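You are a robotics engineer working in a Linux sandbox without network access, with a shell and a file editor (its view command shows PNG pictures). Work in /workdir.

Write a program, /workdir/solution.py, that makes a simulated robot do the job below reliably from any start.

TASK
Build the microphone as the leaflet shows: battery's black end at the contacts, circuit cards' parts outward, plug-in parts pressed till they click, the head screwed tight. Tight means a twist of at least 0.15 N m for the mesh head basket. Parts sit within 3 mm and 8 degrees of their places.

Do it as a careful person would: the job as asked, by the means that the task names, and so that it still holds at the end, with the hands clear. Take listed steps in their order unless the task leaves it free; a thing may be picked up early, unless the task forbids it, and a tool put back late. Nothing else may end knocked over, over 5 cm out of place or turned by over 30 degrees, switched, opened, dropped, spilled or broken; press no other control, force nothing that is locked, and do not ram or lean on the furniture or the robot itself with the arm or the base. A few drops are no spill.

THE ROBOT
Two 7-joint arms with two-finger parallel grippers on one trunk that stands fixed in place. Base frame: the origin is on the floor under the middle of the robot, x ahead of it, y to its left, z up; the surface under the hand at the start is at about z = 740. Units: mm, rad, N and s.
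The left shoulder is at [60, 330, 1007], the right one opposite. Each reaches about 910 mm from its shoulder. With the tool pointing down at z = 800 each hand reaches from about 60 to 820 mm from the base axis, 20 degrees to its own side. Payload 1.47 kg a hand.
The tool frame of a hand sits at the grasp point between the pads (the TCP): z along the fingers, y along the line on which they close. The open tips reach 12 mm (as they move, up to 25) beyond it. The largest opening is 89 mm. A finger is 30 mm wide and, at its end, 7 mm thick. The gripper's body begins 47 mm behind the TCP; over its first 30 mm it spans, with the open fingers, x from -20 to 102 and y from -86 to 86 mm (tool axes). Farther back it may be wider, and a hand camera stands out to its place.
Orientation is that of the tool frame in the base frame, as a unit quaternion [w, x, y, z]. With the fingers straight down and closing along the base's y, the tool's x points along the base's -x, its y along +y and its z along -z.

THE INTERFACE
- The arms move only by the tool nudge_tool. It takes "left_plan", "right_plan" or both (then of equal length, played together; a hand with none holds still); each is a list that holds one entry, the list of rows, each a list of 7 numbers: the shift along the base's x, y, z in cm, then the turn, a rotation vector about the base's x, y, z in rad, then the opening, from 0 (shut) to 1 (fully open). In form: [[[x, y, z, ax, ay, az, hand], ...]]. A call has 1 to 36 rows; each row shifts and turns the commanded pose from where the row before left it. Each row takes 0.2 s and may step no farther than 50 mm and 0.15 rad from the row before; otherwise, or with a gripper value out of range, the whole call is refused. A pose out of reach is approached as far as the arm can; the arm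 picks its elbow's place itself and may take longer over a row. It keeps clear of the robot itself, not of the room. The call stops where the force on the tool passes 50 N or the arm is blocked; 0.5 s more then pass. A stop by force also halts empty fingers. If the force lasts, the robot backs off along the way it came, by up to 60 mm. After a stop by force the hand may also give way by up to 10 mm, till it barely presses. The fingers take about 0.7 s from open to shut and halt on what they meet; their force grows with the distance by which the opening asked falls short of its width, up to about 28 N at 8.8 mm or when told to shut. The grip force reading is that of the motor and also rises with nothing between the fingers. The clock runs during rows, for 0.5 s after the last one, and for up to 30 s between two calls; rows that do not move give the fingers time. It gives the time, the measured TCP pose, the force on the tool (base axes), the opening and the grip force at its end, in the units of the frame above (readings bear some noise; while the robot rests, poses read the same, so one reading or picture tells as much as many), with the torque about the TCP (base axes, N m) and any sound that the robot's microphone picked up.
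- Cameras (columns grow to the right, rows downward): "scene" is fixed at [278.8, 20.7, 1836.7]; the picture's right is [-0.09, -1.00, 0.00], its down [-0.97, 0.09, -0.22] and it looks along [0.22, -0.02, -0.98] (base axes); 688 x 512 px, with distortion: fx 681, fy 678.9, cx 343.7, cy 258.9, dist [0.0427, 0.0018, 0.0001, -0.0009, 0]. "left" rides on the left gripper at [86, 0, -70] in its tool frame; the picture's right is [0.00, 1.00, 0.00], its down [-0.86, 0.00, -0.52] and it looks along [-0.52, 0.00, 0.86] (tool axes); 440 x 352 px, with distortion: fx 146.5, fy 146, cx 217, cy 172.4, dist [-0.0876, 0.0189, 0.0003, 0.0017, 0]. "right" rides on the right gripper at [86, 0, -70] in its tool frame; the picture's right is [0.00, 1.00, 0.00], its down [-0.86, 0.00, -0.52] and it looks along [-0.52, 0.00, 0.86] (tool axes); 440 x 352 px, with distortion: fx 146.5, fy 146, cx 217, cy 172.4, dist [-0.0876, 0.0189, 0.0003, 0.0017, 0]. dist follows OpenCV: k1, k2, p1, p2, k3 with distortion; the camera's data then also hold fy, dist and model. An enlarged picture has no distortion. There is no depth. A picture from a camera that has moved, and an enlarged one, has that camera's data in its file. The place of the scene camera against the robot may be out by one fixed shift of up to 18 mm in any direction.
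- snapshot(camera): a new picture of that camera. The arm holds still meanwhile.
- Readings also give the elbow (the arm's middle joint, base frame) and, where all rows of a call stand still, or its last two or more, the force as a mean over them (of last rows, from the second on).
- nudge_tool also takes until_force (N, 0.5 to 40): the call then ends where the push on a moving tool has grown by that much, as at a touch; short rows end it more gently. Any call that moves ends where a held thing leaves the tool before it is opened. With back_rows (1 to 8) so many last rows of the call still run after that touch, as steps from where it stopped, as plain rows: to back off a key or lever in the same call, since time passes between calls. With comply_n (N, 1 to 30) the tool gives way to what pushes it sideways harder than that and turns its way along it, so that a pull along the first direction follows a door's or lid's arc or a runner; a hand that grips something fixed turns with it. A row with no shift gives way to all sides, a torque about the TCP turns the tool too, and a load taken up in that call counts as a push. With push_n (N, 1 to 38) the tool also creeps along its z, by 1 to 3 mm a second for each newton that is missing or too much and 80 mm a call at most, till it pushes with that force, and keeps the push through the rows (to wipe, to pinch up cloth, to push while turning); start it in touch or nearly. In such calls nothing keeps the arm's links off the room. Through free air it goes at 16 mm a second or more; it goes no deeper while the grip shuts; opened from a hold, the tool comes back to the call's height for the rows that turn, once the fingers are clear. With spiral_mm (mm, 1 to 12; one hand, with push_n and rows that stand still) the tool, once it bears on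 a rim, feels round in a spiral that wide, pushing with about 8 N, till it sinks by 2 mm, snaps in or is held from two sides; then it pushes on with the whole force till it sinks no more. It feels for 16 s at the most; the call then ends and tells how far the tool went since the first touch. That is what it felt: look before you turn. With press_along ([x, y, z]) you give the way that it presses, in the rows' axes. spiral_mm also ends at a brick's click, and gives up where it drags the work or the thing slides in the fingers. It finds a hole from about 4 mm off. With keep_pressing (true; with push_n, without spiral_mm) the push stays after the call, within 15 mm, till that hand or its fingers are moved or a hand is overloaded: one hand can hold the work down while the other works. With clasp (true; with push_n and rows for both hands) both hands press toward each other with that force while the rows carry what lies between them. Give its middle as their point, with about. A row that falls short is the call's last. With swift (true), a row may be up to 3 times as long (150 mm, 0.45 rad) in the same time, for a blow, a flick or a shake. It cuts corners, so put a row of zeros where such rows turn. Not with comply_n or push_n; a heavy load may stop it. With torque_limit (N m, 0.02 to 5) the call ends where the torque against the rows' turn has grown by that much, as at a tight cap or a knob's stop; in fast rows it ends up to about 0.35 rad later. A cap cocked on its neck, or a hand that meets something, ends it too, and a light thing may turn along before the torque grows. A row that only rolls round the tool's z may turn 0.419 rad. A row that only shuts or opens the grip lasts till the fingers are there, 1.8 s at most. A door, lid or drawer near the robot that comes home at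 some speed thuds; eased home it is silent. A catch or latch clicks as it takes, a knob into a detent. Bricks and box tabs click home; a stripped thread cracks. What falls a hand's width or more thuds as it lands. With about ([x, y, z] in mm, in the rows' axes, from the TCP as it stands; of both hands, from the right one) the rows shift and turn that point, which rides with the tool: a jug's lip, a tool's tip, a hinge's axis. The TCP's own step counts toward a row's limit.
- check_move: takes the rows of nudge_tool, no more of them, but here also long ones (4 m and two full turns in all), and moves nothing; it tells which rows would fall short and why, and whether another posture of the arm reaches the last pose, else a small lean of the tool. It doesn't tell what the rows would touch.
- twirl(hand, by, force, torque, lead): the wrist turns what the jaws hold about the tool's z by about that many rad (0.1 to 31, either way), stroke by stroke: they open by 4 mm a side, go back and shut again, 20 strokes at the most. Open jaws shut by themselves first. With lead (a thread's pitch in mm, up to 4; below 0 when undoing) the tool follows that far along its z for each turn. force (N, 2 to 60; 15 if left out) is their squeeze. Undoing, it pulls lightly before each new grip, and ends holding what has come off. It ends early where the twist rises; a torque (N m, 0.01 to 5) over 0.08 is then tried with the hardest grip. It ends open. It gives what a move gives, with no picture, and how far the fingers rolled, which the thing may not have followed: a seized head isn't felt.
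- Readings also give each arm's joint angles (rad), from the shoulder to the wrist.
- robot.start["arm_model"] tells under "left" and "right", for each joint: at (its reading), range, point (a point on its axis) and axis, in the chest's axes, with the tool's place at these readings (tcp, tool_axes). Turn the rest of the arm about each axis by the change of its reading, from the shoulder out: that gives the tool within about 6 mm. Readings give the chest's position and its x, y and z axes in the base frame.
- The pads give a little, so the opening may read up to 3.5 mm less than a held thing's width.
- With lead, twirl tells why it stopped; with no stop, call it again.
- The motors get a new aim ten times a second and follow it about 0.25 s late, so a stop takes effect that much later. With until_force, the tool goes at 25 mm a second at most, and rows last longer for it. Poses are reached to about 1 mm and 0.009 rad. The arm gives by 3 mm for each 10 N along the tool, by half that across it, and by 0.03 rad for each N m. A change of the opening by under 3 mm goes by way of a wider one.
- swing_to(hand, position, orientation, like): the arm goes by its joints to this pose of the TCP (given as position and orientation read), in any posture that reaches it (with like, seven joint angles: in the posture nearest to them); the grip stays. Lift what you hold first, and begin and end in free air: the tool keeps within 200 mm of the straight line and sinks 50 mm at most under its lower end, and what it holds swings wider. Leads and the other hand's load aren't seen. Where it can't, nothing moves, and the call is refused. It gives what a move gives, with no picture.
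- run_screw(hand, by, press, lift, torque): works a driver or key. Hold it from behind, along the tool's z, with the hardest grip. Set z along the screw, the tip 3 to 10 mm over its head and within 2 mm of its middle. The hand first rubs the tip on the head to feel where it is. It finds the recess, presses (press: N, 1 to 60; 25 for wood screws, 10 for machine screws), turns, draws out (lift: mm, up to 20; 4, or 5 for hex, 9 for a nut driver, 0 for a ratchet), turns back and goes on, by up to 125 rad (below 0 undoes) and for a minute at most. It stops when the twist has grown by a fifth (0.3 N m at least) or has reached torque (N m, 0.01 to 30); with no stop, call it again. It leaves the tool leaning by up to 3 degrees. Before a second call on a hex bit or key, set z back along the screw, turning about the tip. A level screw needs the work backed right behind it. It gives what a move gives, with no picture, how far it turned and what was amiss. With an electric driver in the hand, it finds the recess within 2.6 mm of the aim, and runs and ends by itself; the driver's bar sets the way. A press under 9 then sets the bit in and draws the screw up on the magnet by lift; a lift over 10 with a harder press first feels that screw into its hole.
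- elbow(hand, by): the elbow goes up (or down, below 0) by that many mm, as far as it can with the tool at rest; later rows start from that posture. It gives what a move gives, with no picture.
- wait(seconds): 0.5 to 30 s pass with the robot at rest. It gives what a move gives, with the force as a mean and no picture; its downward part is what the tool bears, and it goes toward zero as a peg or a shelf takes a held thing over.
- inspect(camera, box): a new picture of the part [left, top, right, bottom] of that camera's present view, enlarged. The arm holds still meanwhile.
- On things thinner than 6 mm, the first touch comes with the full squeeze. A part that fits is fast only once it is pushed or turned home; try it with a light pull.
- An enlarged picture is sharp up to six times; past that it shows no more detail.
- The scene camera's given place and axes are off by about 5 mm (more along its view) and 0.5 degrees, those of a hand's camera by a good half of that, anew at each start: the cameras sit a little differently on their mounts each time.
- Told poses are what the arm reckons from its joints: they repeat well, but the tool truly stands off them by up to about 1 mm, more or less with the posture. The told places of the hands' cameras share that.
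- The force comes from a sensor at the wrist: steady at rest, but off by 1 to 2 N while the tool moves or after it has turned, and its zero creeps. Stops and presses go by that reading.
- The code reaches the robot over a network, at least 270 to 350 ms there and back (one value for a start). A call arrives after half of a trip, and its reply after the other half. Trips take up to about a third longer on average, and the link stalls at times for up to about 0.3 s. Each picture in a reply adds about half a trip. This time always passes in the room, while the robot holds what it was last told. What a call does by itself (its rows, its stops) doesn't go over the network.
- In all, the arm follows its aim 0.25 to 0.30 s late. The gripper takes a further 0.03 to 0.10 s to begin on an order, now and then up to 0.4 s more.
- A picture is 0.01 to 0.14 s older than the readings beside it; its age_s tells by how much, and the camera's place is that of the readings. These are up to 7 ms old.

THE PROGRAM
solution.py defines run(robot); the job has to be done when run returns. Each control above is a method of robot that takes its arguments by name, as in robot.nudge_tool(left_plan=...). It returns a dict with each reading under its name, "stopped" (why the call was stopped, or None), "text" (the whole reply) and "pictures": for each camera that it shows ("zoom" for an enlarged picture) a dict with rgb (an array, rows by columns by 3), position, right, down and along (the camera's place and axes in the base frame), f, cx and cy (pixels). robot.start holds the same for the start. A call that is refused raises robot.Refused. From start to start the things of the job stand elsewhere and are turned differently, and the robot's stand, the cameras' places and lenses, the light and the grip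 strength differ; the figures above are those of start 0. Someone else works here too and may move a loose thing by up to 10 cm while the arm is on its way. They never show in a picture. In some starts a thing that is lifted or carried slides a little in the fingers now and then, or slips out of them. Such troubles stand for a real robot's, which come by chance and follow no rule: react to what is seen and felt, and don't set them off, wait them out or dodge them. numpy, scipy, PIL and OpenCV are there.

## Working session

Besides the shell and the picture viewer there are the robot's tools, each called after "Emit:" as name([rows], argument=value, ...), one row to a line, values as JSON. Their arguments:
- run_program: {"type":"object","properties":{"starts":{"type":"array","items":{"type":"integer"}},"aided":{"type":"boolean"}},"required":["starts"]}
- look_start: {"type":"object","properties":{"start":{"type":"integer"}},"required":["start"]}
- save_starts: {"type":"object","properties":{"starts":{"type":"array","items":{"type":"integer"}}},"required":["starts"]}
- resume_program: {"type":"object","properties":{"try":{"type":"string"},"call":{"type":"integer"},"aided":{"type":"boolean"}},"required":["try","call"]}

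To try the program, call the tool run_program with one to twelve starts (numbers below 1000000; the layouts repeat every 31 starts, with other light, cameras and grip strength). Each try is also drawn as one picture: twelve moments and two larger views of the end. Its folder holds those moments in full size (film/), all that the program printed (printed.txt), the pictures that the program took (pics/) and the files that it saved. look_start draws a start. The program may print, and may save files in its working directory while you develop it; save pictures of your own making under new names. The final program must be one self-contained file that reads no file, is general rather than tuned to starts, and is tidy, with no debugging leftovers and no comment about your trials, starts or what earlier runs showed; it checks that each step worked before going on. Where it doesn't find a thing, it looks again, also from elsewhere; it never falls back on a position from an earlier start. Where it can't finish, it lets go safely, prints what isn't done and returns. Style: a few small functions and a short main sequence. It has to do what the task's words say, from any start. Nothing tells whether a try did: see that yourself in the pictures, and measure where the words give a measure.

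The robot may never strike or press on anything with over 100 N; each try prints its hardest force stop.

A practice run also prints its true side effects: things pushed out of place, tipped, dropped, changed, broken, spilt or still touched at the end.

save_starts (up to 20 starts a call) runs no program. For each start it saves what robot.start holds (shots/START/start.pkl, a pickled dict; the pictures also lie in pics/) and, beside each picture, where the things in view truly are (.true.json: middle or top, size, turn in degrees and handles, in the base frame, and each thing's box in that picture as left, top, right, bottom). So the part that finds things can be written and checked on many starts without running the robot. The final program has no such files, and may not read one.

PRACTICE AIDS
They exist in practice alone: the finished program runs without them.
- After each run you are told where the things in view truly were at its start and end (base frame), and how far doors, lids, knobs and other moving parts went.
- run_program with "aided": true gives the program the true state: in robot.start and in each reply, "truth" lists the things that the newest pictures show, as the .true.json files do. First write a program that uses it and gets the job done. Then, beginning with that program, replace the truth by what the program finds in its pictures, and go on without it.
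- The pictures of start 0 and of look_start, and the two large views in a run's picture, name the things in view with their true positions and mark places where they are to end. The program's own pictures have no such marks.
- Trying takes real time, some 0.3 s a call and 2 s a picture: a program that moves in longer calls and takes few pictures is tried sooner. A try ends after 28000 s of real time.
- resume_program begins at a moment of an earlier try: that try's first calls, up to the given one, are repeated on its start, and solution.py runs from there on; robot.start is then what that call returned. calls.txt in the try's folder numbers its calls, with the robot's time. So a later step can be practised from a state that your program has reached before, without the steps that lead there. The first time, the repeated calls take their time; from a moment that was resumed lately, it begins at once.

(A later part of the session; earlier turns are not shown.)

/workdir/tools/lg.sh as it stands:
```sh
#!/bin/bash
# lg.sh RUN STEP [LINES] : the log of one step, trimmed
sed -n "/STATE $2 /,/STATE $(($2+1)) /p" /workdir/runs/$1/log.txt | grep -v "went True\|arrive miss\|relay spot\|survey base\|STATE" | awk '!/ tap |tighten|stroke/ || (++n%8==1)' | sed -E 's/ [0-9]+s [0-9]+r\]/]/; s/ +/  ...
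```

```bash
cd /workdir; ls runs | tail -8; ls tools; ls runs/029*7 | head -20; cat dev/rec.py | head -90; cat dev/exp2.py dev/drop.py
```

```text
028_start4
028_start9
029_start15
029_start16
029_start18
029_start6
029_start7
029_start8
crops.py
det.py
detall.sh
detset.py
dry.py
lay.py
lg.sh
lib.py
mkworld.py
mkworld2.py
mont.py
parts.py
planall.py
qual.py
rect.py
reexam.py
rehold.py
reseat.py
show.py
showlog.sh
st.py
surv.py
touch.py
calib_39.jpg
calib_39.pkl
calib_41.jpg
calib_41.pkl
calib_43.jpg
calib_43.pkl
calib_46.jpg
calib_46.pkl
calib_48.jpg
calib_48.pkl
calib_50.jpg
calib_50.pkl
calls.txt
exam_1031_0.jpg
exam_1031_0.pkl
exam_1031_1.jpg
exam_1031_1.pkl
exam_1072_0.jpg
exam_1072_0.pkl
exam_1072_1.jpg
# ---- development only
import pickle, time, os, traceback
from PIL import Image
np.set_printoptions(precision=2,suppress=True,linewidth=200)
np.set_printoptions(legacy='1.25')
import resource; TRACE=open('trace.txt','w'); TILES=[]; LOG=open('log.txt','w'); T0=time.time(); CALLS=[0]; TRUTH={}; SIMT=[0]
def log(*a): print(f'[{CALLS[0]} {SIMT[0]:.0f}s {time.time()-T0:.0f}r]',*a,file=LOG,flush=True)
def shortpose(T):
    z=T[:3,2]; return f"({T[0,3]:.1f},{T[1,3]:.1f},{T[2,3]:.1f}) yaw {heading(T[:3,0]):.1f} z({z[0]:.3f},{z[1]:.3f},{z[2]:.2f})"
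class Rec:
    def __init__(s,r): s.r=r; s.start=r.start; s.Refused=r.Refused; s.take(r.start)
    def take(s,r):
        SIMT[0]=r.get('t',SIMT[0])
        seen={}
        for t in r.get('truth') or []: seen.setdefault(t['name'],[]).append(t)
        TRUTH.update(seen)
    def __getattr__(s,n):
        f=getattr(s.r,n)
        def g(**k):
            r=f(**k); CALLS[0]+=1; s.take(r)
            if n in('nudge_tool',):
                h='left' if 'left_plan' in k else 'right'; rows=np.array(k[h+'_plan'][0])
                print(CALLS[0],h[0],len(rows),rows[:,:3].sum(0)*10,{a:b for a,b in k.items() if 'plan' not in a and a!='press_along'},'->',np.array(r[h+'_position']),'F',np.array(r[h+'_wrist_force']),'T',np.array(r[h+'_wrist_torque']),r[h+'_opening'],r.get('heard') or '',(r.get('stopped') or '')[:200],file=TRACE,flush=True)
            extra={a:b for a,b in r.items() if not a.startswith(('left_','right_','chest','left j','right j')) and a not in('text','t','pictures','truth','taken') and b and n not in('inspect',) and not a.startswith('stopped in')}; extra={a:(b[:90] if a=='stopped' else b) for a,b in extra.items()}
            if extra: log('   ',n,{a:b for a,b in k.items() if 'plan' not in a and a not in('like','position','orientation')},extra)
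            return r
        return g
def dumpview(v,name,**more):
    cv2.imwrite(name+'.jpg',v.rgb[...,::-1],[1,96,cv2.IMWRITE_JPEG_SAMPLING_FACTOR,cv2.IMWRITE_JPEG_SAMPLING_FACTOR_444])
    pickle.dump(dict(camera=v.camera,f=v.f,centre=v.centre,tool=v.tool,opening=v.opening,truth=dict(TRUTH),**more),open(name+'.pkl','wb'))
KINDS={'microphone desk base':'base','rubber damping ring':'rubber ring','preamp circuit card':'card','microphone body tube':'tube','brass trim ring':'brass ring','nine volt battery':'battery','microphone frame':'frame','capsule deck':'deck','capsule saddle':'saddle','microphone capsule':'capsule','mesh head basket':'basket','battery cover':'battery cover','gain knob':'gain knob','mute button cap':'mute cap','pop filter':'pop filter'}
def truepose(t):
    s=SHAPES[KINDS[t['name']]]; c=s.centre.copy()
    T=pose(t['centre'])@turn(Z,t['yaw'])
    if t['tilt']>45: T=T@turn(X,90)
    return T@pose(-c)
def trueworld(truth):
    th=[Thing(KINDS[t['name']],truepose(t)) for t in truth if t['name'] in KINDS]
    p=[t for t in th if t.kind=='pop filter'][0]; b=[t for t in th if t.kind=='brass ring'][0]; c=[t for t in th if t.kind=='card']
    far=max(c,key=lambda t:t.pose[1,3]); yaw=heading(p.pose[:3,3]-far.pose[:3,3])-heading(np.array([655,-35,0]))
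    M=turn(Z,yaw); M[:3,3]=b.pose[:3,3]-place(M,[185,5,0]); M[2,3]=749
    th+=[Thing('holders',M),Thing('leaflet',M@pose((50,200,-9)))]
    return th,M
BUILT=[]
def truthof(kind): return [t for n,l in TRUTH.items() for t in l if KINDS.get(n)==kind]
def offtruth(p):
    ts=truthof(p.kind)
    if p.pose is None: return ' NONE'
    if not ts: return ''
    t=min(ts,key=lambda t:norm(p.centre-t['centre'])); e=norm(p.centre-t['centre']); dt=angle(p.pose[:3,2],Z)
    if p.kind in REVERSIBLE: dt=min(dt,180-dt)
    return f" (BAD e{e:.0f} t{dt-t['tilt']:.0f})" if e>4 or abs(dt-t['tilt'])>7 else ''
def truthrel(kind,seat):
    b=truthof('base')
    if not b or not truthof(kind): return ''
    B=truepose(b[0]); S=B@seat; c=place(S,SHAPES[kind].centre); t=min(truthof(kind),key=lambda t:norm(c-t['centre']))
    return f"TRUE off {t['centre']-c} yaw {(t['yaw']-heading(S[:3,0])+45)%90-45:.0f} tilt {t['tilt']} foot {t['foot_top_z'][0]-B[2,3]:.0f}"
def save_state(bench,k):
    """all of the bench as plain data"""
    th=lambda t:(t.kind,t.pose,t.quality)
    d=dict(step=k,base=bench.base.pose,holders=bench.holders.pose,leaflet=bench.leaflet.pose,loose=[th(t) for t in bench.loose],built=BUILT,surveys=bench.surveys,
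           parked=[h.name for h in bench.parked],hands=[dict(mount=h.mount,white=h.white,aim=h.aim,asked=h.asked) for h in bench.hands],start=START[0],calls=CALLS[0],held={bench.loose.index(p):T for p,T in bench.in_holders.items()})
    pickle.dump(d,open(f'state_{k}.pkl','wb')); log('STATE',k,'at call',CALLS[0])
START=[None]
def load_state(robot,path):
    d=pickle.load(open(path,'rb')); now=robot.start; START[0]=robot.start=d['start']; CALLS[0]=d['calls']
    b=Bench(robot); b.base.pose,b.holders.pose,b.leaflet.pose,b.surveys=d['base'],d['holders'],d['leaflet'],d['surveys']
    b.loose=[Thing(k,T) for k,T,q in d['loose']]; b.parked=set()
    b.in_holders={b.loose[k]:T for k,T in d['held'].items()}
    for kind,seat in d['built']: t=Thing(kind); b.loose.append(t); b.build_in(t,seat)
    now=robot.wait(seconds=0.5)
    for h,e in zip(b.hands,d['hands']): h.__dict__.update(e); h.note(now)
    b.stale=False
    return b,d['step']
def press_test(bench,step):
    seat=bench.base.pose@step.seat; s=SHAPES[step.kind]; top=s.size[2]
    off={'battery':(0,-2),'card':(0,0),'brass ring':(0,-30),'rubber ring':(0,-25),'tube':(0,-28)}[step.kind]
    space=bench.space(); tools=np.array([seat@pose((*off,top+tip(0)+25))@turn(Z,y)@turn(Y,l)@DOWN for y in (90,270,0,180)[2*(step.kind!='battery'):] for l in (0,)])
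    opts=[(h,*reach_costs(h,space,tools,10)) for h in bench.hands]
    h,c,j=min(opts,key=lambda o:o[1].min()); k=c.argmin()
    if not np.isfinite(c[k]): return log('PRESS none')
    bench.use(h); h.travel(space,shifted(tools[k],10*Z),j[k]); h.grip(0); h.heard=''
    h.line(shifted(h.aim,-42*Z),4,until_force=3); z0=h.pose[2,3]; out=[]
    for f in (8,16,25,4): h.push(f); out.append((f,round(h.pose[2,3]-z0,1),h.heard))
    log('PRESS',step.kind,'touch at %.1f'%(z0-tip(0)-seat[2,3]-top),out); h.line(shifted(h.aim,40*Z)); h.view(seat[None,:3,3],50); log('   after',truthrel(step.kind,step.seat))
def run(robot):
    robot=Rec(robot); done=0
    try:
        if RESUME: bench,first=load_state(robot,RESUME)
        else:
            START[0]={k:v for k,v in robot.start.items() if k!='truth'}; bench,first=Bench(robot),0
            persist(bench,prepare)
        for k,step in list(enumerate(STEPS))[first:UPTO]:
            save_state(bench,k); build(bench,step); done=k+1
            if PRESS and step.kind in('battery','card','brass ring') and robot.start['left_position'][0]*10%2<1.5:
                try: press_test(bench,step)
                except Setback as e: log('PRESS failed',e)
        persist(bench,withdraw)
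    except Exception as e: log(traceback.format_exc()[-1500:]); print('FAILED',repr(e)[:200])
    print('done',done,'calls',CALLS[0],'sim',SIMT[0],'real',round(time.time()-T0),'cpu',round(time.process_time()),'MB',resource.getrusage(0).ru_maxrss//1000)
RESUME=None; UPTO=15; PRESS=False
# development only: let parts fall on purpose, to try the recoveries
DROPS={}; RNG=[None]; _glide=Hand.glide; _init=Bench.__init__
def init(s,robot):
    _init(s,robot); RNG[0]=np.random.default_rng(int(abs(robot.start['left_position'][0]*100+robot.start['right_position'][1]*1000))+SEED)
    DROPS.update({k:int(RNG[0].integers(0,7)) for k in PARTS if RNG[0].random()<CHANCE.get(k,CHANCE[0]) and k!='base'}); log('DROPS',DROPS)
Bench.__init__=init
def glide(s,poses,**o):
    if s.load and s.load.kind in DROPS and not o.get('push_n') and s.asked==0:
        DROPS[s.load.kind]-=1
        if DROPS[s.load.kind]<0:
            del DROPS[s.load.kind]; _glide(s,poses[:RNG[0].integers(len(poses))+1],**o)
            load,s.load=s.load,None; log('DROP',load.kind,load.centre); s.grip(s.width+7); s.grip(0); s.load=load
            _glide(s,[s.aim]); log('   caught again')
    return _glide(s,poses,**o)
Hand.glide=glide
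SEED=0; CHANCE={0:.45,'card':1,'pop filter':1,'brass ring':.8,'basket':.8}
```

```bash
cd /workdir; W=200 tools/lg.sh 029_start7 14 45; echo; grep -n "base" runs/029_start7/log.txt | grep -i "refit\|found" | sed -E 's/ +/ /g' | cut -c1-170 | awk 'NR%2==0' | head -30
```

```text
[1199] ===== pop filter right 1.9 7.6 [-11.25 6.5 68.5 ] lean 60 slope 60 27.6
[1205] examine pop filter ['5078/0.30', '5078/0.30'] 1 sup 0.71 (698.9,-483.3,751.0) yaw -90.4 z(-0.003,-0.007,1.00) [ 0.62 0.24 -0.04 0.42 -0.18 -0.56]
[1210] at part [-0.2 0.77 1.04] [-0.1 -0.3 0.2]
[1214] hold 0.77 0.77 0.78 7.6 [-0.34 -0.08 0.03 0.29 -0.18 0.26]
[1223] hold 0.76 0.76 0.76 7.6 [-0.09 -0.11 0.13 0.17 0.14 0.16]
[1223] refit base [0.58 0.57] [-0.96 0.63 2.29 -0.17 0.11 -0.5 ] [-0.11 0.19 -0.08] (692.3,-133.8,749.2) yaw 155.0 z(0.001,-0.003,1.00)
[1224] DROP pop filter [711.84 -92.78 905.75]
[1227] caught again
[1234] tap 1 height -6.9 [ 0.02 -0.63] [ 0.1 0.1 -0.2]
[1235] touch: left -0.9 of 12.0 [0. 0.1 0.1]
[1236] short [-0.28 0.31 25.18 0. 0. 0. ] [ 0.71 1.02 -0.12 1.16 -1.02 1.26 -1.05]
[1236] push 7 {} [ 0.1 -0.1 0. ]
[1237] short [-0.6 -1.2 17.5 0. 0.01 0.01] [ 0.72 1.06 -0.12 1.13 -1.02 1.25 -1.03]
[1237] push 14 {} [-5.3 -1.2 13.6]
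[1238] push 22 {} [-9.9 -2.5 22. ]
[1239] push 30 {} [-14.3 -3.8 30.1]
[1240] push 4 {} [-0.6 0.4 4.6]
[1240] pushed: left -44.0 [-0.6 0.4 4.6] [ 1.7 0.05 -44.03 -0.22 -0.34 -0.1 ]
[1242] SETBACK the pop filter does not go in
[1251] hold 0.14 0.25 0.34 7.6 [-4.42 -0.34 32.08 -1. 66.96 0.44]
[1251] refit base [0.57 0.57] [-0.08 0.31 0.09 -0.01 0.01 0.09] [ 0.04 0.03 -0.04] (692.3,-133.4,749.2) yaw 155.0 z(0.001,-0.003,1.00)
[1251] SETBACK the pop filter has shifted in the fingers
[1251] ===== put away pop filter
[1254]  {'until_force': 4} {'stopped': 'row 25 (right hand): touch
[1255]  {} {'heard': 'thud'}
[1293] survey pop filter 0.57 (BAD e87 t-7)
[1293] ===== pop filter left 3.2 7.6 [ 2.07 -5.7 72.5 ] lean 60 slope 39 19.6
[1299] examine pop filter ['2457/0.13', '4578/0.25'] 15 sup 0.36 (631.3,225.4,759.2) yaw -25.0 z(-0.424,-0.906,0.00) [-4.11 9.36 -8.92 -4.17 -4.74 4.62]
[1299] ===== pop filter left 7.1 7.6 [ 0.41 -1.12 75.68] lean 75 slope 34 13.6
[1304] examine pop filter ['5825/0.30', '5825/0.30'] 14 sup 0.52 (633.2,225.3,750.0) yaw -24.6 z(-0.423,-0.904,0.07) [ 2.01 0.09 -2.89 -1.57 5.23 -0.17]
[1304] ===== pop filter left 12.6 20 [ 0. -7.1 32.1] lean 60 slope 27 40
[1309] examine pop filter ['1760/0.09', '1760/0.09'] 14 sup 0.35 (633.8,223.6,747.5) yaw 154.9 z(-0.433,-0.898,0.08) [-0.4 -1.14 -1.5 -0.83 -0.41 -0.57]
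[1309] SETBACK the pop filter is not where it was seen
[1309] lead pop filter (711.3,-92.7,775.3) yaw 155.0 z(0.001,-0.003,1.00)
[1317] SEAT pop filter [0.16 0.13 0.13] [ 0.23 0.98 -0.91 0.68 1.2 -1.33] TRUE off [-118.3 131.89 -104.93] yaw -39 tilt 98 foot -2
[1323] SEAT pop filter [0.07 0.08 0.06] [-0.15 -0.41 5.59 -1.18 2.63 -3.05] TRUE off [-118.3 131.89 -104.93] yaw -39 tilt 98 foot -2
[1323] SETBACK the pop filter does not sit in its place
[1323] lead pop filter (698.4,-484.0,751.0) yaw -89.8 z(0.000,0.000,1.00)
[1323] ===== pop filter right 2.6 7.6 [11.91 -6.88 72.32] lean 75 slope 75 27.6
[1328] examine pop filter ['0/0.00', '0/0.00'] 9 sup 0.09 (756.8,-498.9,746.4) yaw 91.0 z(-0.406,-0.020,0.91) [ 18.26 -16.83 -13.13 1.03 -23.86 0.68]
[1328] SETBACK the pop filter is not where it was seen
[1366] survey pop filter 0.38 (BAD e108 t-15)
[1366] ===== pop filter left 12.8 20 [ 0. 4.31 34.85] lean 75 slope 8 40
[1372] examine pop filter ['1367/0.07', '1367/0.07'] 14 sup 0.36 (467.4,200.7,747.5) yaw 41.4 z(0.660,-0.747,0.08) [ 0.33 -1.13 0.56 1.69 1.04 -1.31]
[1372] SETBACK the pop filter is not where it was seen

43:[151 263s 494r] refit base [0.67 0.77] [-0.41 -0.33 -0.05 -0.21 -0.1 -0.04] [-0.12 0.15 0.54] (704.0,-133.8,748.6) yaw 115.2 z(-0.000,0.003,1.00)
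105:[230 393s 595r] refit base [0.74 0.65] [ 0.22 0.05 -0.49 -0.03 0.03 -0.13] [-0.37 0.42 0.14] (704.0,-133.1,747.5) yaw 115.2 z(0.001,0.000,1.00)
163:[310 542s 729r] refit base [0.73 0.69] [-0.16 0.12 -0.43 0.01 -0.02 0.16] [-0.5 0.15 -0.29] (704.1,-133.3,747.7) yaw 115.4 z(-0.000,-0.003,1.00)
209:[375 687s 847r] refit base [0.64 0.67] [ 0.08 1. 1.49 -0.08 -0.05 -0.19] [-0.39 -0.09 0.17] (704.6,-133.1,749.7) yaw 115.2 z(-0.002,-0.002,1.00)
265:[443 809s 1000r] refit base [0.04 0.04] [-0.46 -1.2 0.56 -0.06 -0.1 -0.19] [-0.27 0.08 0.02] (703.7,-134.8,747.7) yaw 115.1 z(0.005,0.002,1.00)
276:[483 883s 1139r] refit base [0.56 0.66] [ 1.13 0.81 -1.12 -0.05 -0.18 -0.07] [-0.7 -0.04 0.81] (692.4,-133.2,747.2) yaw 156.0 z(0.002,0.005,1.00)
411:[667 1274s 1541r] refit base [0.68 0.74] [-1.37 0.2 0.28 0.01 0.05 0.41] [-0.1 -0.06 -0.23] (692.4,-133.2,748.2) yaw 156.3 z(0.001,-0.001,1.00)
471:[751 1433s 1649r] refit base [0.67 0.63] [-0.75 0.87 -0.42 0.05 0.23 0.09] [ 0.18 -0.21 -0.15] (692.0,-133.6,748.3) yaw 156.1 z(0.005,0.002,1.00)
534:[868 1616s 1816r] refit base [0.66 0.77] [-0.57 0.43 0.24 0.01 -0.18 0.06] [-0.08 -0.25 0.06] (691.6,-133.6,748.4) yaw 156.1 z(0.003,0.001,1.00)
637:[1045 1961s 2154r] refit base [0.66 0.57] [ 0.11 -0.99 -1.09 -0.18 0.24 -0.54] [ 0.39 -0.16 -0.47] (692.9,-134.3,748.1) yaw 156.1 z(0.000,0.003,1.00)
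726:[1223 2297s 2447r] refit base [0.58 0.57] [-0.96 0.63 2.29 -0.17 0.11 -0.5 ] [-0.11 0.19 -0.08] (692.3,-133.8,749.2) yaw 155.0 z(0.001,-0.003,1.00)
820:[1420 2626s 2741r] base found 0.5378448589905234 (692.4,-134.2,747.6) yaw 155.6 z(0.008,0.009,1.00)
```

```bash
cd /workdir; grep -n "refit base\|base found\|SETBACK\|DROP\|force on the tool passed\|50 N" runs/029_start15/log.txt | sed -E 's/ +/ /g' | cut -c1-190 | head -60
```

```text
1:[0 0s 0r] DROPS {'mute cap': 4, 'frame': 3, 'card': 6, 'capsule': 6, 'brass ring': 3, 'pop filter': 1}
2:[36 8s 63r] base found 0.8577645691564877 (634.6,-13.0,741.3) yaw 92.3 z(-0.009,0.002,1.00)
31:[106 186s 357r] refit base [0.7 0.78] [ 0.51 -0.26 -0.39 -0.18 -0. -0.06] [-0.09 0.02 0.49] (633.8,-17.7,748.8) yaw 91.9 z(0.003,0.001,1.00)
52:[137 241s 411r] refit base [0.69 0.8 ] [-0.24 -0.14 -0.76 0.1 0.07 -0.02] [-0.11 0.04 -0.23] (633.1,-17.6,747.4) yaw 91.8 z(0.003,-0.001,1.00)
76:[169 290s 457r] refit base [0.61 0.64] [ 0.65 -0.2 0.73 0.14 -0.05 -0.19] [-0.15 0.53 0.24] (633.7,-16.9,748.7) yaw 91.8 z(0.003,-0.002,1.00)
77:[171 294s 459r] DROP mute cap [626.92 48.82 791.66]
79:[174 298s 463r] SETBACK the mute cap slipped out of the fingers
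98:[201 350s 508r] refit base [0.45 0.81] [-1.73 1.16 1.24 -0.07 -0.16 0.33] [ 0.01 -0.76 0.09] (633.6,-17.5,749.8) yaw 92.4 z(-0.000,-0.003,1.00)
122:[232 410s 567r] refit base [0.58 0.7 ] [ 0.06 -0.49 0.01 -0.11 -0.2 0.05] [-0.47 0.34 -0.06] (633.2,-17.6,749.8) yaw 92.4 z(-0.004,-0.001,1.00)
147:[265 471s 617r] refit base [0.64 0.64] [-0.19 0.02 -1.43 -0.09 0.13 -0.45] [-0.03 0.12 -0.22] (633.0,-17.5,748.1) yaw 92.0 z(-0.002,0.001,1.00)
220:[347 626s 755r] refit base [0.66 0.69] [0.79 0.47 1.45 0.02 0.47 0.48] [ 0.33 -0.17 -0.03] (634.1,-17.2,749.5) yaw 92.5 z(0.007,0.000,1.00)
221:[348 629s 756r] DROP frame [594.71 -18.94 853.6 ]
227:[356 639s 770r] nudge_tool {} {'stopped': 'stopped in row 2 (left hand): the force on the tool passed its limit at 54 N (the readings', 'stops so far': '1, the hardest at 54 N'}
228:[356 639s 770r] SETBACK the left hand did not get to its place: stopped in row 2 (left hand): the force on the tool passed its limit at 54 N (the readings are from after the stop); the c
231:[358 656s 794r] SETBACK the frame slipped out of the fingers
239:[396 669s 840r] base found 0.6164953878527198 (619.8,-72.2,748.0) yaw 163.1 z(0.005,0.005,1.00)
268:[420 774s 918r] refit base [0.75 0.8 ] [-0.31 -1.09 -0.8 0.3 0.12 -0.09] [0.41 0.41 0.33] (619.9,-72.9,747.6) yaw 163.0 z(0.008,-0.000,1.00)
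312:[451 832s 960r] refit base [0.6 0.63] [-0.15 0.62 0.49 0.19 -0.13 0.23] [-0.13 -0.33 0.31] (619.6,-72.6,748.4) yaw 163.2 z(0.005,-0.003,1.00)
319:[455 839s 963r] DROP card [ 611.68 -104.82 920.37]
360:[482 882s 989r] SETBACK the card slipped out of the fingers
369:[487 891s 1002r] SETBACK the card is not where it was seen
404:[538 990s 1141r] refit base [0.61 0.71] [ 0.33 0.8 -1.53 0.18 0.01 -0.12] [-0.32 -0.05 0.24] (619.7,-72.5,747.5) yaw 163.2 z(0.002,-0.002,1.00)
444:[570 1043s 1181r] refit base [0.66 0.67] [ 0.26 -0.07 0.77 -0.05 0.05 0.1 ] [-0.06 -0.25 0.1 ] (620.1,-72.9,748.8) yaw 163.2 z(0.003,0.001,1.00)
494:[605 1113s 1236r] refit base [0.57 0.53] [-0.1 -0.95 -0.01 0.14 0.31 -0.14] [ 0.1 0.01 -0.21] (620.2,-73.7,748.7) yaw 163.0 z(0.007,-0.001,1.00)
535:[629 1166s 1275r] SETBACK the fingers did not close on the saddle
544:[634 1182s 1293r] SETBACK the saddle is not where it was seen
611:[712 1321s 1427r] refit base [0.67 0.71] [ 0.94 -0.01 0.33 -0.18 -0.26 0.47] [-0.25 0.21 0.45] (620.8,-73.5,749.5) yaw 163.5 z(0.002,0.002,1.00)
666:[749 1393s 1495r] refit base [0.63 0.77] [-1.09 0.37 -0.17 -0.05 -0.15 0.75] [-0.3 -0.77 0.17] (619.5,-73.9,749.5) yaw 164.2 z(-0.000,0.003,1.00)
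673:[753 1400s 1498r] DROP capsule [ 608.54 -111.13 934.69]
707:[775 1450s 1555r] SETBACK the capsule does not go in
713:[783 1454s 1563r] refit base [0.64 0.67] [ 1.52 0.03 0.17 -0.08 -0.04 -0.69] [-0.13 -0.46 0.25] (620.9,-74.3,749.9) yaw 163.5 z(-0.001,0.004,1.00)
771:[824 1535s 1627r] refit base [0.63 0.64] [-1.7 -0.8 -1.01 0.16 0.31 -0.68] [-0.11 0.13 -0.11] (619.0,-75.0,748.8) yaw 163.0 z(0.004,0.001,1.00)
773:[825 1538s 1628r] DROP brass ring [ 608.48 -112.42 958.58]
777:[828 1542s 1630r] SETBACK the brass ring slipped out of the fingers
813:[859 1598s 1678r] refit base [0.64 0.55] [ 0.68 -0.93 -0.64 -0.17 0.08 -0.03] [ 0.41 0.41 -0.23] (620.3,-74.5,747.6) yaw 162.8 z(0.001,0.002,1.00)
928:[942 1793s 1844r] DROP pop filter [ 605.19 -302.45 925.39]
932:[945 1797s 1848r] SETBACK the pop filter slipped out of the fingers
966:[1005 1886s 1951r] refit base [0.58 0.51] [ 1.41 0.43 0.34 -0.12 -0.04 0.33] [ 0.17 0.21 -0.08] (620.4,-74.3,748.5) yaw 163.0 z(0.002,0.001,1.00)
```

```bash
cd /workdir; sed -n 220,240p runs/029_start15/log.txt | sed -E 's/ +/ /g' | cut -c1-220; awk '$1>=346 && $1<=362' runs/029_start15/trace.txt | sed -E 's/ +/ /g' | cut -c1-260; echo; sed -n 209,266p runs/029_start7/log.txt | grep -v "went True\|arrive miss" | sed -E 's/ +/ /g' | cut -c1-200
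```

```text
[347 626s 755r] refit base [0.66 0.69] [0.79 0.47 1.45 0.02 0.47 0.48] [ 0.33 -0.17 -0.03] (634.1,-17.2,749.5) yaw 92.5 z(0.007,0.000,1.00)
[348 629s 756r] DROP frame [594.71 -18.94 853.6 ]
[351 633s 760r] caught again
[353 635s 764r] nudge_tool {} {'heard': 'snap'}
[353 635s 764r] arrive miss [ 0.78 0.2 -0.01]
[354 637s 766r] arrive miss [ 0.91 0.21 -0.01]
[355 638s 768r] arrive miss [ 1.17 0.22 -0.01]
[356 639s 770r] nudge_tool {} {'stopped': 'stopped in row 2 (left hand): the force on the tool passed its limit at 54 N (the readings', 'stops so far': '1, the hardest at 54 N'}
[356 639s 770r] SETBACK the left hand did not get to its place: stopped in row 2 (left hand): the force on the tool passed its limit at 54 N (the readings are from after the stop); the commanded pose is now the measured 
[357 648s 783r] nudge_tool {} {'stops so far': '1, the hardest at 54 N'}
[358 656s 794r] nudge_tool {} {'heard': 'pop', 'stops so far': '1, the hardest at 54 N'}
[358 656s 794r] SETBACK the frame slipped out of the fingers
[359 662s 801r] nudge_tool {} {'stops so far': '1, the hardest at 54 N'}
[359 662s 801r] went True [ 1.13 -0.31 -1.07 1.58 -0.29 1.44 0.03] 
[360 664s 803r] nudge_tool {} {'heard': 'thud', 'stops so far': '1, the hardest at 54 N'}
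[361 667s 805r] nudge_tool {} {'stops so far': '1, the hardest at 54 N'}
[361 667s 805r] went True [-0.09 -0.11 -0.11 1.57 0.04 1.42 -0.2 ] 
[362 669s 805r] nudge_tool {} {'stops so far': '1, the hardest at 54 N'}
[396 669s 833r] survey base 0.06 mat (538.1,-65.7,748.8) yaw -88.7 z(-0.000,0.001,1.00)
[396 669s 840r] base found 0.6164953878527198 (619.8,-72.2,748.0) yaw 163.1 z(0.005,0.005,1.00)
[396 669s 868r] survey frame 0.45 tube 0.75 deck 0.76 saddle 0.60 capsule 0.40 basket 0.49 (BAD e7 t1)
348 l 1 [ 2.16 -0.01 -1.48] {} -> [594.8 -18.2 879.1] F [ 0.4 -0.6 -1.3] T [0.09 0.06 0. ] 15.9 
349 l 1 [0. 0. 0.] {} -> [594.7 -18.2 879.2] F [ 0.4 -0.8 -0.2] T [0.12 0.05 0.01] 22.8 
350 l 1 [0. 0. 0.] {} -> [594.7 -18.1 879. ] F [ 0.3 -0.8 -0.3] T [0.12 0.03 0. ] 15.9 
351 l 1 [0. 0. 0.] {} -> [594.7 -18.1 879. ] F [ 0.4 -0.8 -0.4] T [0.12 0.05 0. ] 15.9 
352 l 1 [0. 0. 0.] {} -> [594.7 -18.1 879. ] F [ 0.4 -0.8 -0.3] T [0.12 0.04 0. ] 15.9 
353 l 2 [-0.05 -0. -8. ] {} -> [594. -18.4 877.8] F [-6.1 2.2 10.5] T [0.25 0.18 0.02] 15.9 snap 
354 l 2 [ 1.73 0.38 -5.51] {} -> [594.1 -18.4 877.8] F [-14. 4.7 19.1] T [0.34 0.32 0.06] 15.9 
355 l 2 [ 2.54 0.59 -5.52] {} -> [594.3 -18.4 877.7] F [-21.5 7.7 28.6] T [0.4 0.52 0.09] 15.9 
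356 l 2 [ 3.51 0.8 -5.43] {} -> [594.1 -18.4 877.4] F [-5.2 1.8 2.8] T [ 0.13 -0.01 -0.03] 15.9 stopped in row 2 (left hand): the force on the tool passed its limit at 54 N (the readings are from after the stop); the commanded pose is now the measured one
357 l 36 [ 3.47 -17.11 3.61] {} -> [599.5 -36.6 878.1] F [ 1.6 -2.1 -2. ] T [-0.04 -0.18 -0.91] 23.2 
358 l 36 [ 0.28 -56.51 13.7 ] {} -> [599.8 -91.6 897.3] F [ 0.8 -0.2 -1.2] T [0.05 0.14 0. ] 7.2 pop 
359 l 18 [-59.8 511.6 302.7] {} -> [ 540.6 418.8 1195.8] F [ 0.3 -0.1 -0.6] T [0.05 0.07 0.02] 6.8 
360 l 1 [0. 0. 0.] {} -> [ 539.9 419.2 1196.9] F [ 0.4 -0.1 0.2] T [0.02 0.08 0.01] 88.8 thud 
361 r 11 [350. 200. 70.] {} -> [ 540.3 -419.3 1199.1] F [ 0.2 -0.2 0.4] T [ 0.02 0.03 -0.01] 48.4 
362 r 1 [0. 0. 0.] {} -> [ 540.3 -419.1 1199.3] F [-0.2 -0.1 0.3] T [ 0.02 -0.03 -0.01] 88.4 

[375 687s 847r] refit base [0.64 0.67] [ 0.08 1. 1.49 -0.08 -0.05 -0.19] [-0.39 -0.09 0.17] (704.6,-133.1,749.7) yaw 115.2 z(-0.002,-0.002,1.00)
[379 695s 852r] nudge_tool {'until_force': 2.5} {'stopped': 'stopped in row 10 (right hand): the force on the tool changed by as much as was asked; the'}
[379 695s 852r] tap 1 height -0.7 [ 0.51 -0.1 ] [0.3 0.1 0.3]
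[381 699s 855r] nudge_tool {'until_force': 2.5} {'stopped': 'stopped in row 6 (right hand): the force on the tool changed by as much as was asked; the '}
[381 699s 855r] tap 2 height -0.6 [-0.81 0.37] [0.2 0. 0.5]
[383 702s 858r] tap 3 height -5.5 [ 0.23 -1.18] [-0.1 0.1 -0.3]
[384 704s 859r] touch: left 0.1 of 12.0 [-0.3 0.3 1.6]
[385 706s 863r] nudge_tool {'push_n': 7.0, 'press_along': [0, 0, -1]} {'heard': 'snap'}
[385 706s 863r] push 7 {} [-4.1 -1.3 7.8]
[385 706s 863r] pushed: left -0.9 snap [-4.1 -1.3 7.8] [ 0. -0.54 -0.92 -0.25 0.05 0.29]
[388 710s 865r] SEATED battery cover TRUE off [-0.55 0.25 1.35] yaw 0 tilt 0 foot 25
[388 710s 865r] STATE 5 at call 388
[388 710s 868r] ===== frame right 0.9 16 [ 0. 0. 58.] lean 0 slope 0 36
[393 720s 878r] examine frame ['5603/0.69', '5603/0.69'] 6 sup 0.72 (524.7,-133.0,748.8) yaw 108.1 z(0.001,0.003,1.00) [ 0.38 0.02 -0.35 -0.4 0.04 0.21]
[395 729s 881r] at part [0.36 0.17 1. ] [-0.2 0. -0.1]
[399 732s 886r] hold 0.68 0.69 0.69 15.9 [ 0.47 -0.01 0.31 0.41 -0.16 -0.04]
[407 744s 899r] hold 0.72 0.73 0.73 15.9 [ 0.09 0.04 -0.19 -0.01 0.28 0.01]
[407 744s 900r] refit base [0.59 0.59] [-0.2 -0.3 -2.58 -0.18 0.48 0.1 ] [ 0.01 -0.32 0.02] (704.4,-133.7,747.1) yaw 115.3 z(0.006,0.001,1.00)
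[409 748s 901r] DROP frame [ 669.13 -150.33 852.89]
[412 752s 905r] caught again
[413 753s 907r] nudge_tool {} {'heard': 'snap'}
[414 755s 909r] nudge_tool {'until_force': 3} {'stopped': 'stopped in row 2 (right hand): the force on the tool changed by as much as was asked; the '}
[415 756s 911r] nudge_tool {'until_force': 2.5} {'stopped': 'stopped in row 2 (right hand): the force on the tool changed by as much as was asked; the '}
[415 756s 911r] tap 1 height 10.1 [-0.19 -0.08] [-1.4 -0.4 0.3]
[417 759s 916r] nudge_tool {'until_force': 2.5} {'stopped': 'stopped in row 5 (right hand): the force on the tool changed by as much as was asked; the '}
[417 759s 916r] tap 2 height 10.1 [-0.09 -0.08] [-1.2 -0.5 0. ]
[419 763s 922r] nudge_tool {'until_force': 2.5} {'stopped': 'stopped in row 6 (right hand): the force on the tool changed by as much as was asked; the '}
[419 763s 922r] tap 3 height 10.1 [-0.09 -0.08] [-1.8 -0.5 0. ]
[421 766s 926r] nudge_tool {'until_force': 2.5} {'stopped': 'stopped in row 5 (right hand): the force on the tool changed by as much as was asked; the '}
[421 766s 926r] tap 4 height 10.1 [-0.09 -0.08] [-1.7 -0.3 0. ]
[423 769s 931r] nudge_tool {'until_force': 2.5} {'stopped': 'stopped in row 6 (right hand): the force on the tool changed by as much as was asked; the '}
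[423 769s 931r] tap 5 height 10.0 [-0.09 -0.08] [-0.9 -0.5 0. ]
[425 772s 936r] nudge_tool {'until_force': 2.5} {'stopped': 'stopped in row 6 (right hand): the force on the tool changed by as much as was asked; the '}
[425 772s 936r] tap 6 height 10.0 [-0.09 -0.08] [-1. -0.3 -0.1]
[427 775s 941r] nudge_tool {'until_force': 2.5} {'stopped': 'stopped in row 6 (right hand): the force on the tool changed by as much as was asked; the '}
[427 775s 941r] tap 7 height 10.0 [-0.09 -0.08] [ 0.3 -1.2 0.4]
[428 777s 943r] nudge_tool {'until_force': 4} {'stopped': 'stopped in row 2 (right hand): the force on the tool changed by as much as was asked; the '}
[429 778s 946r] nudge_tool {'until_force': 4} {'stopped': 'stopped in row 3 (right hand): the force on the tool changed by as much as was asked; the '}
[429 778s 946r] touch: left 22.0 of 12.0 [ 0.4 -0.5 0.6]
[431 789s 961r] nudge_tool {'push_n': 14.0, 'press_along': [0, 0, -1], 'spiral_mm': 3} {'stopped': 'stopped in row 8 (right hand): it sank and bears again, or is held from two sides; the com', 'the ri
[431 789s 961r] push 14 {'spiral_mm': 3} [ 0.1 -0.9 -0.2]
[431 789s 961r] pushed: left 21.8 [ 0.1 -0.9 -0.2] [ 0.04 -0.05 21.84 -0.34 -0.6 -0.53]
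[433 792s 966r] SETBACK the frame does not go in
[434 800s 980r] nudge_tool {} {'heard': 'pop'}
[434 800s 980r] short [-0.85 -1.78 -8.22 -0.01 0.01 -0. ] [ 0.07 0.67 0.26 1.34 -0.18 1.16 0.68]
[434 800s 980r] went False [ 0.07 0.67 0.26 1.34 -0.18 1.16 0.68] wrist off
[443 809s 999r] hold 0.21 0.44 0.49 15.9 [ -6.56 0.03 4.97 -0.63 -28.67 0.33]
[443 809s 1000r] refit base [0.04 0.04] [-0.46 -1.2 0.56 -0.06 -0.1 -0.19] [-0.27 0.08 0.02] (703.7,-134.8,747.7) yaw 115.1 z(0.005,0.002,1.00)
[443 809s 1000r] SETBACK the desk base is not where it was seen
```

```bash
cd /workdir; ls runs/029_start7 | grep "over_.*jpg" | tail -6; ls runs/029_start18 | grep "over_.*jpg" | tail -4; cat tools/show.py; cat tools/lib.py | head -60; grep -n -B3 -A3 "steps farther" runs/029_start6/log.txt | sed -E 's/ +/ /g' | cut -c1-220 | head -20; grep -h "hold " runs/02[789]*/log.txt | awk '$8<4{print $8}' | sort -n | uniq -c
```

```text
over_right_36.jpg
over_right_473.jpg
over_right_584.jpg
over_right_818.jpg
over_right_87.jpg
over_right_938.jpg
over_right_645.jpg
over_right_767.jpg
over_right_87.jpg
over_right_878.jpg
__name__='x'
exec(open('/workdir/tools/det.py').read())
# show.py RUN name[:key]... : dumped views with the fitted outline
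run='runs/'+sys.argv[1]; ims=[]
for a in sys.argv[2:]:
    n,*key=a.split(':'); v=loadview(f'{run}/{n}'); d=v.d
    if n.startswith('site'):
        s=Shape(*SHAPES['base'].pieces,*[p.moved(seat) for k,seat in d['built'] for p in SHAPES[k].pieces]); items=[(s,d['T'])]
    elif 'kind' in d: items=[(SHAPES[d['kind']],d[k]) for k in key or ['T'] if k in d]
    else: items=[]
    im=overlay(v,items,2,None,.65); im=cv2.resize(im,(800,int(800*im.shape[0]/im.shape[1])),interpolation=cv2.INTER_AREA)[:640]
    im=np.vstack([im,np.zeros((640-len(im),800,3),'u1')]); cv2.putText(im,a,(5,20),0,.6,(255,255,255),2); ims.append(im)
while len(ims)%2: ims.append(ims[0]*0)
cv2.imwrite('view/a.png',np.vstack([np.hstack(ims[i:i+2]) for i in range(0,len(ims),2)])[...,::-1])
import sys,glob,pickle,os,time
sys.path.insert(0,'/workdir/tools')
exec(''.join(open(f).read() for f in sorted(glob.glob('/workdir/src/*.py'))))
from rect import tile
np.set_printoptions(precision=2,suppress=True,linewidth=200)
def loadview(n,mount=None,hand=True):
    d=pickle.load(open(n+'.pkl','rb'))
    if 'camera' in d:
        rgb=cv2.imread(n+'.jpg')[...,::-1].copy()
        cam=d['camera'] if mount is None else d['tool']@mount
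        v=View(rgb,cam,d['f'],d['centre'],d['tool'] if d.get('tool') is not None else np.eye(4),d.get('opening',88))
        if not hand: v.blockers=[]
    else:
        rgb=cv2.imread(n+'.png')[...,::-1].copy()
        v=View(rgb,camera_pose(d),d['f'],(d['cx'],d['cy']),np.eye(4),88); v.blockers=[]
    v.d=d; v.name=n
    return v
def overlay(v,items,k=2,crop=None,gamma=1,others=()):
    im=cv2.resize((255*(v.rgb/255.)**gamma).astype('u1'),None,fx=k,fy=k,interpolation=cv2.INTER_CUBIC)
    for n,(s,T) in enumerate(items):
        p,uv,nn,l=v.outline(s,T,[o for o in items if o[1] is not T]+list(others))
        for u in (uv+.5)*k-.5: cv2.circle(im,(int(u[0]*16),int(u[1]*16)),10,[(255,0,255),(0,255,255),(255,255,0),(0,255,0)][n%4],-1,cv2.LINE_AA,4)
    if crop is not None:
        c=(v.project(crop[0])*k).astype(int); h=int(crop[1]*v.scale(crop[0])*k)
        im=im[max(0,c[1]-h):c[1]+h,max(0,c[0]-h):c[0]+h]
    return im
def sp(T):
    z=T[:3,2]; return f"({T[0,3]:.2f},{T[1,3]:.2f},{T[2,3]:.2f}) yaw {heading(T[:3,0]):.2f} z({z[0]:.3f},{z[1]:.3f},{z[2]:.2f})"
def fitdims(make,P,free,groups,reach=(2,1,.6,.6),spread=None,sigma=1.0,mounts=True,poseprior=None,verbose=True,viewshift=0):
    """groups: list of dict(T=pose, views=[...], others=[]); each view has .key naming its camera"""
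    P=dict(P); keys=sorted({v.key for g in groups for v in g['views'] if v.key}) if mounts else []
    allv=[v for g in groups for v in g['views']]
    nP=len(free); n=nP+6*len(groups)+6*len(keys)+(3*len(allv) if viewshift else 0); P0=dict(P); M={k:np.eye(4) for k in keys}
    for g in groups: g.setdefault('T0',g['T'])
    for v in allv: v.sh=np.zeros(3)
    for w in reach:
        s=make(P); trees=[]
        for f in free:
            e=make({**P,f:P[f]+.02}).edges; trees.append((cKDTree(np.c_[e[:,:3],np.abs(e[:,3:6])*5]),e))
        ms=[]; W=np.zeros((n,n)); pull=np.zeros(n)
        for i,f in enumerate(free): W[i,i]=1/sigma**2; pull[i]=P0[f]-P[f]
        for gi,g in enumerate(groups):
            T=g['T']; a=nP+6*gi; W[a:a+6,a:a+6]=g.get('W',trust(10,3)); pull[a:a+6]=difference(T,g['T0'],s.centre)
            for v in g['views']:
                off,cl,ln,sl=match_edges(v,s,T,g.get('others',()),w*1.5)
                if not len(off): continue
                rows=s.outline(place(inverse(T),v.eye)); rows=rows[v.shows(place(T,rows[:,:3]),g.get('others',()))]
                J=np.zeros((len(off),n)); J[:,a:a+6]=sl[:,:6]
                if v.key in keys: b=nP+6*len(groups)+6*keys.index(v.key); J[:,b:b+6]=sl[:,7:]
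                if viewshift: b=nP+6*len(groups)+6*len(keys)+3*allv.index(v); J[:,b:b+3]=sl[:,7:10]
                for i,(tr,e) in enumerate(trees):
                    k=tr.query(np.c_[rows[:,:3],np.abs(rows[:,3:6])*5])[1]; d=e[k,:3]-rows[:,:3]
                    d-=rows[:,3:6]*np.sum(d*rows[:,3:6],1)[:,None]; d[norm(d)>.1]=0
                    J[:,i]=np.sum((d/.02)@T[:3,:3].T*sl[:,:3],1)
                ms.append((off,cl,ln,J))
        for ki,k in enumerate(keys):
            b=nP+6*len(groups)+6*ki; W[b:b+6,b:b+6]=trust(4,.5); pull[b:b+6]=difference(M[k],np.eye(4))
        if viewshift:
            for vi,v in enumerate(allv):
                b=nP+6*len(groups)+6*len(keys)+3*vi; W[b:b+3,b:b+3]=np.eye(3)/viewshift**2; pull[b:b+3]=-v.sh
592-[988 1823s 1891r] hold 0.55 0.56 0.61 7.7 [-0.16 0.13 -0.51 0.14 -0.78 0.38]
593-[989 1831s 1897r] DROP pop filter [ 501.09 -248.62 1413.91]
594-[992 1840s 1901r] caught again
595:[992 1840s 1902r] SETBACK row 1 steps farther than a row can; nothing moved
596-[994 1851s 1909r] went True [-1.43 -0.32 1.5 2.15 1.12 1.39 1.02] 
597-[997 1854s 1912r] went True [-1.8 -0.44 1.84 2.21 1.25 1.37 0.8 ] 
598-[1002 1854s 1916r] hold 0.25 0.48 0.53 7.7 [-0.95 -0.18 -4.36 0.02 -4.67 0.26]
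     12 
      2 0.0
     12 1.9
     10 2.0
```

```bash
cd /workdir; export OMP_NUM_THREADS=1 OPENBLAS_NUM_THREADS=1; ls runs/029_start7/over_*jpg runs/029_start18/over_*jpg | xargs -n1 basename | tr '\n' ' '; cat tools/det.py | head -50; python3 tools/show.py 029_start7 over_left_1276 over_right_1293 exam_1304_1 exam_1309_1
```

```text
over_left_1034.jpg over_left_1219.jpg over_left_1454.jpg over_left_1506.jpg over_left_1566.jpg over_left_1642.jpg over_left_1697.jpg over_left_176.jpg over_left_19.jpg over_left_294.jpg over_left_347.jpg over_left_404.jpg over_left_628.jpg over_left_70.jpg over_left_754.jpg over_left_861.jpg over_right_1051.jpg over_right_1236.jpg over_right_1467.jpg over_right_1523.jpg over_right_1583.jpg over_right_1659.jpg over_right_1710.jpg over_right_193.jpg over_right_307.jpg over_right_36.jpg over_right_364.jpg over_right_421.jpg over_right_645.jpg over_right_767.jpg over_right_87.jpg over_right_878.jpg over_left_1012.jpg over_left_1120.jpg over_left_113.jpg over_left_1276.jpg over_left_1349.jpg over_left_1407.jpg over_left_1465.jpg over_left_1529.jpg over_left_1593.jpg over_left_1653.jpg over_left_19.jpg over_left_460.jpg over_left_567.jpg over_left_70.jpg over_left_801.jpg over_left_921.jpg over_right_1025.jpg over_right_1137.jpg over_right_1293.jpg over_right_130.jpg over_right_1366.jpg over_right_1420.jpg over_right_1482.jpg over_right_1546.jpg over_right_1610.jpg over_right_1666.jpg over_right_36.jpg over_right_473.jpg over_right_584.jpg over_right_818.jpg over_right_87.jpg over_right_938.jpg exec(open('/workdir/tools/surv.py').read())
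os.chdir('/tmp'); exec(open('/workdir/dev/rec.py').read()); os.chdir('/workdir')
def log(*a): print(*a,flush=True)
def dumpview(*a,**k): pass
class FakeRobot:
    Refused=RuntimeError
    def __init__(s,n): s.start=pickle.load(open(f'/workdir/shots/{n}/start.pkl','rb'))
def alltruth(n):
    th={}
    for c in ['scene','left','right']:
        for t in json.load(open(f'/workdir/shots/{n}/pics/000_{c}.true.json'))['things']: th[(t['name'],tuple(t['centre']))]=t
    TRUTH.clear()
    for t in th.values(): TRUTH.setdefault(t['name'],[]).append(t)
def detect(run,show=None,which=1):
    t0=time.time(); n=int(run.split('start')[1])%31; b=Bench(FakeRobot(n%20)); alltruth(n) if n<20 else TRUTH.clear()
    name=lambda h:(sorted(glob.glob(f'{run}/over_{h}_*.pkl'),key=lambda f:int(f.split('_')[-1][:-4])) or [f'{run}/{h}.pkl']*2)[which][:-4]
    hv=[(h,loadview(name(h.name))) for h in b.hands]
    for h,v in hv: h.white=mat_tint(v)
    S=[Sight(v,h.white,np.array([600,0,749])) for h,v in hv]
    b.set_mat(find_mat(S)); b.leaflet.pose=find_leaflet(S,b.mat)
    L=log; globals()['log']=lambda *a:L(n,*a,'%.0fs'%(time.time()-t0)) if a[0]=='survey' else 0
    b.find_base(hv); b.read_overviews(hv); globals()['log']=L
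    if show:
        items=b.others()+[(SHAPES['mat'],b.mat)]
        ims=[overlay(v,items,1,gamma=.7) for h,v in hv]; cv2.imwrite(show,cv2.resize(np.hstack(ims)[...,::-1],None,fx=.7,fy=.7,interpolation=cv2.INTER_AREA))
    return b,hv
if __name__=='__main__':
    for a in sys.argv[1:]: detect('runs/'+a,f'view/d{a}.png')
```

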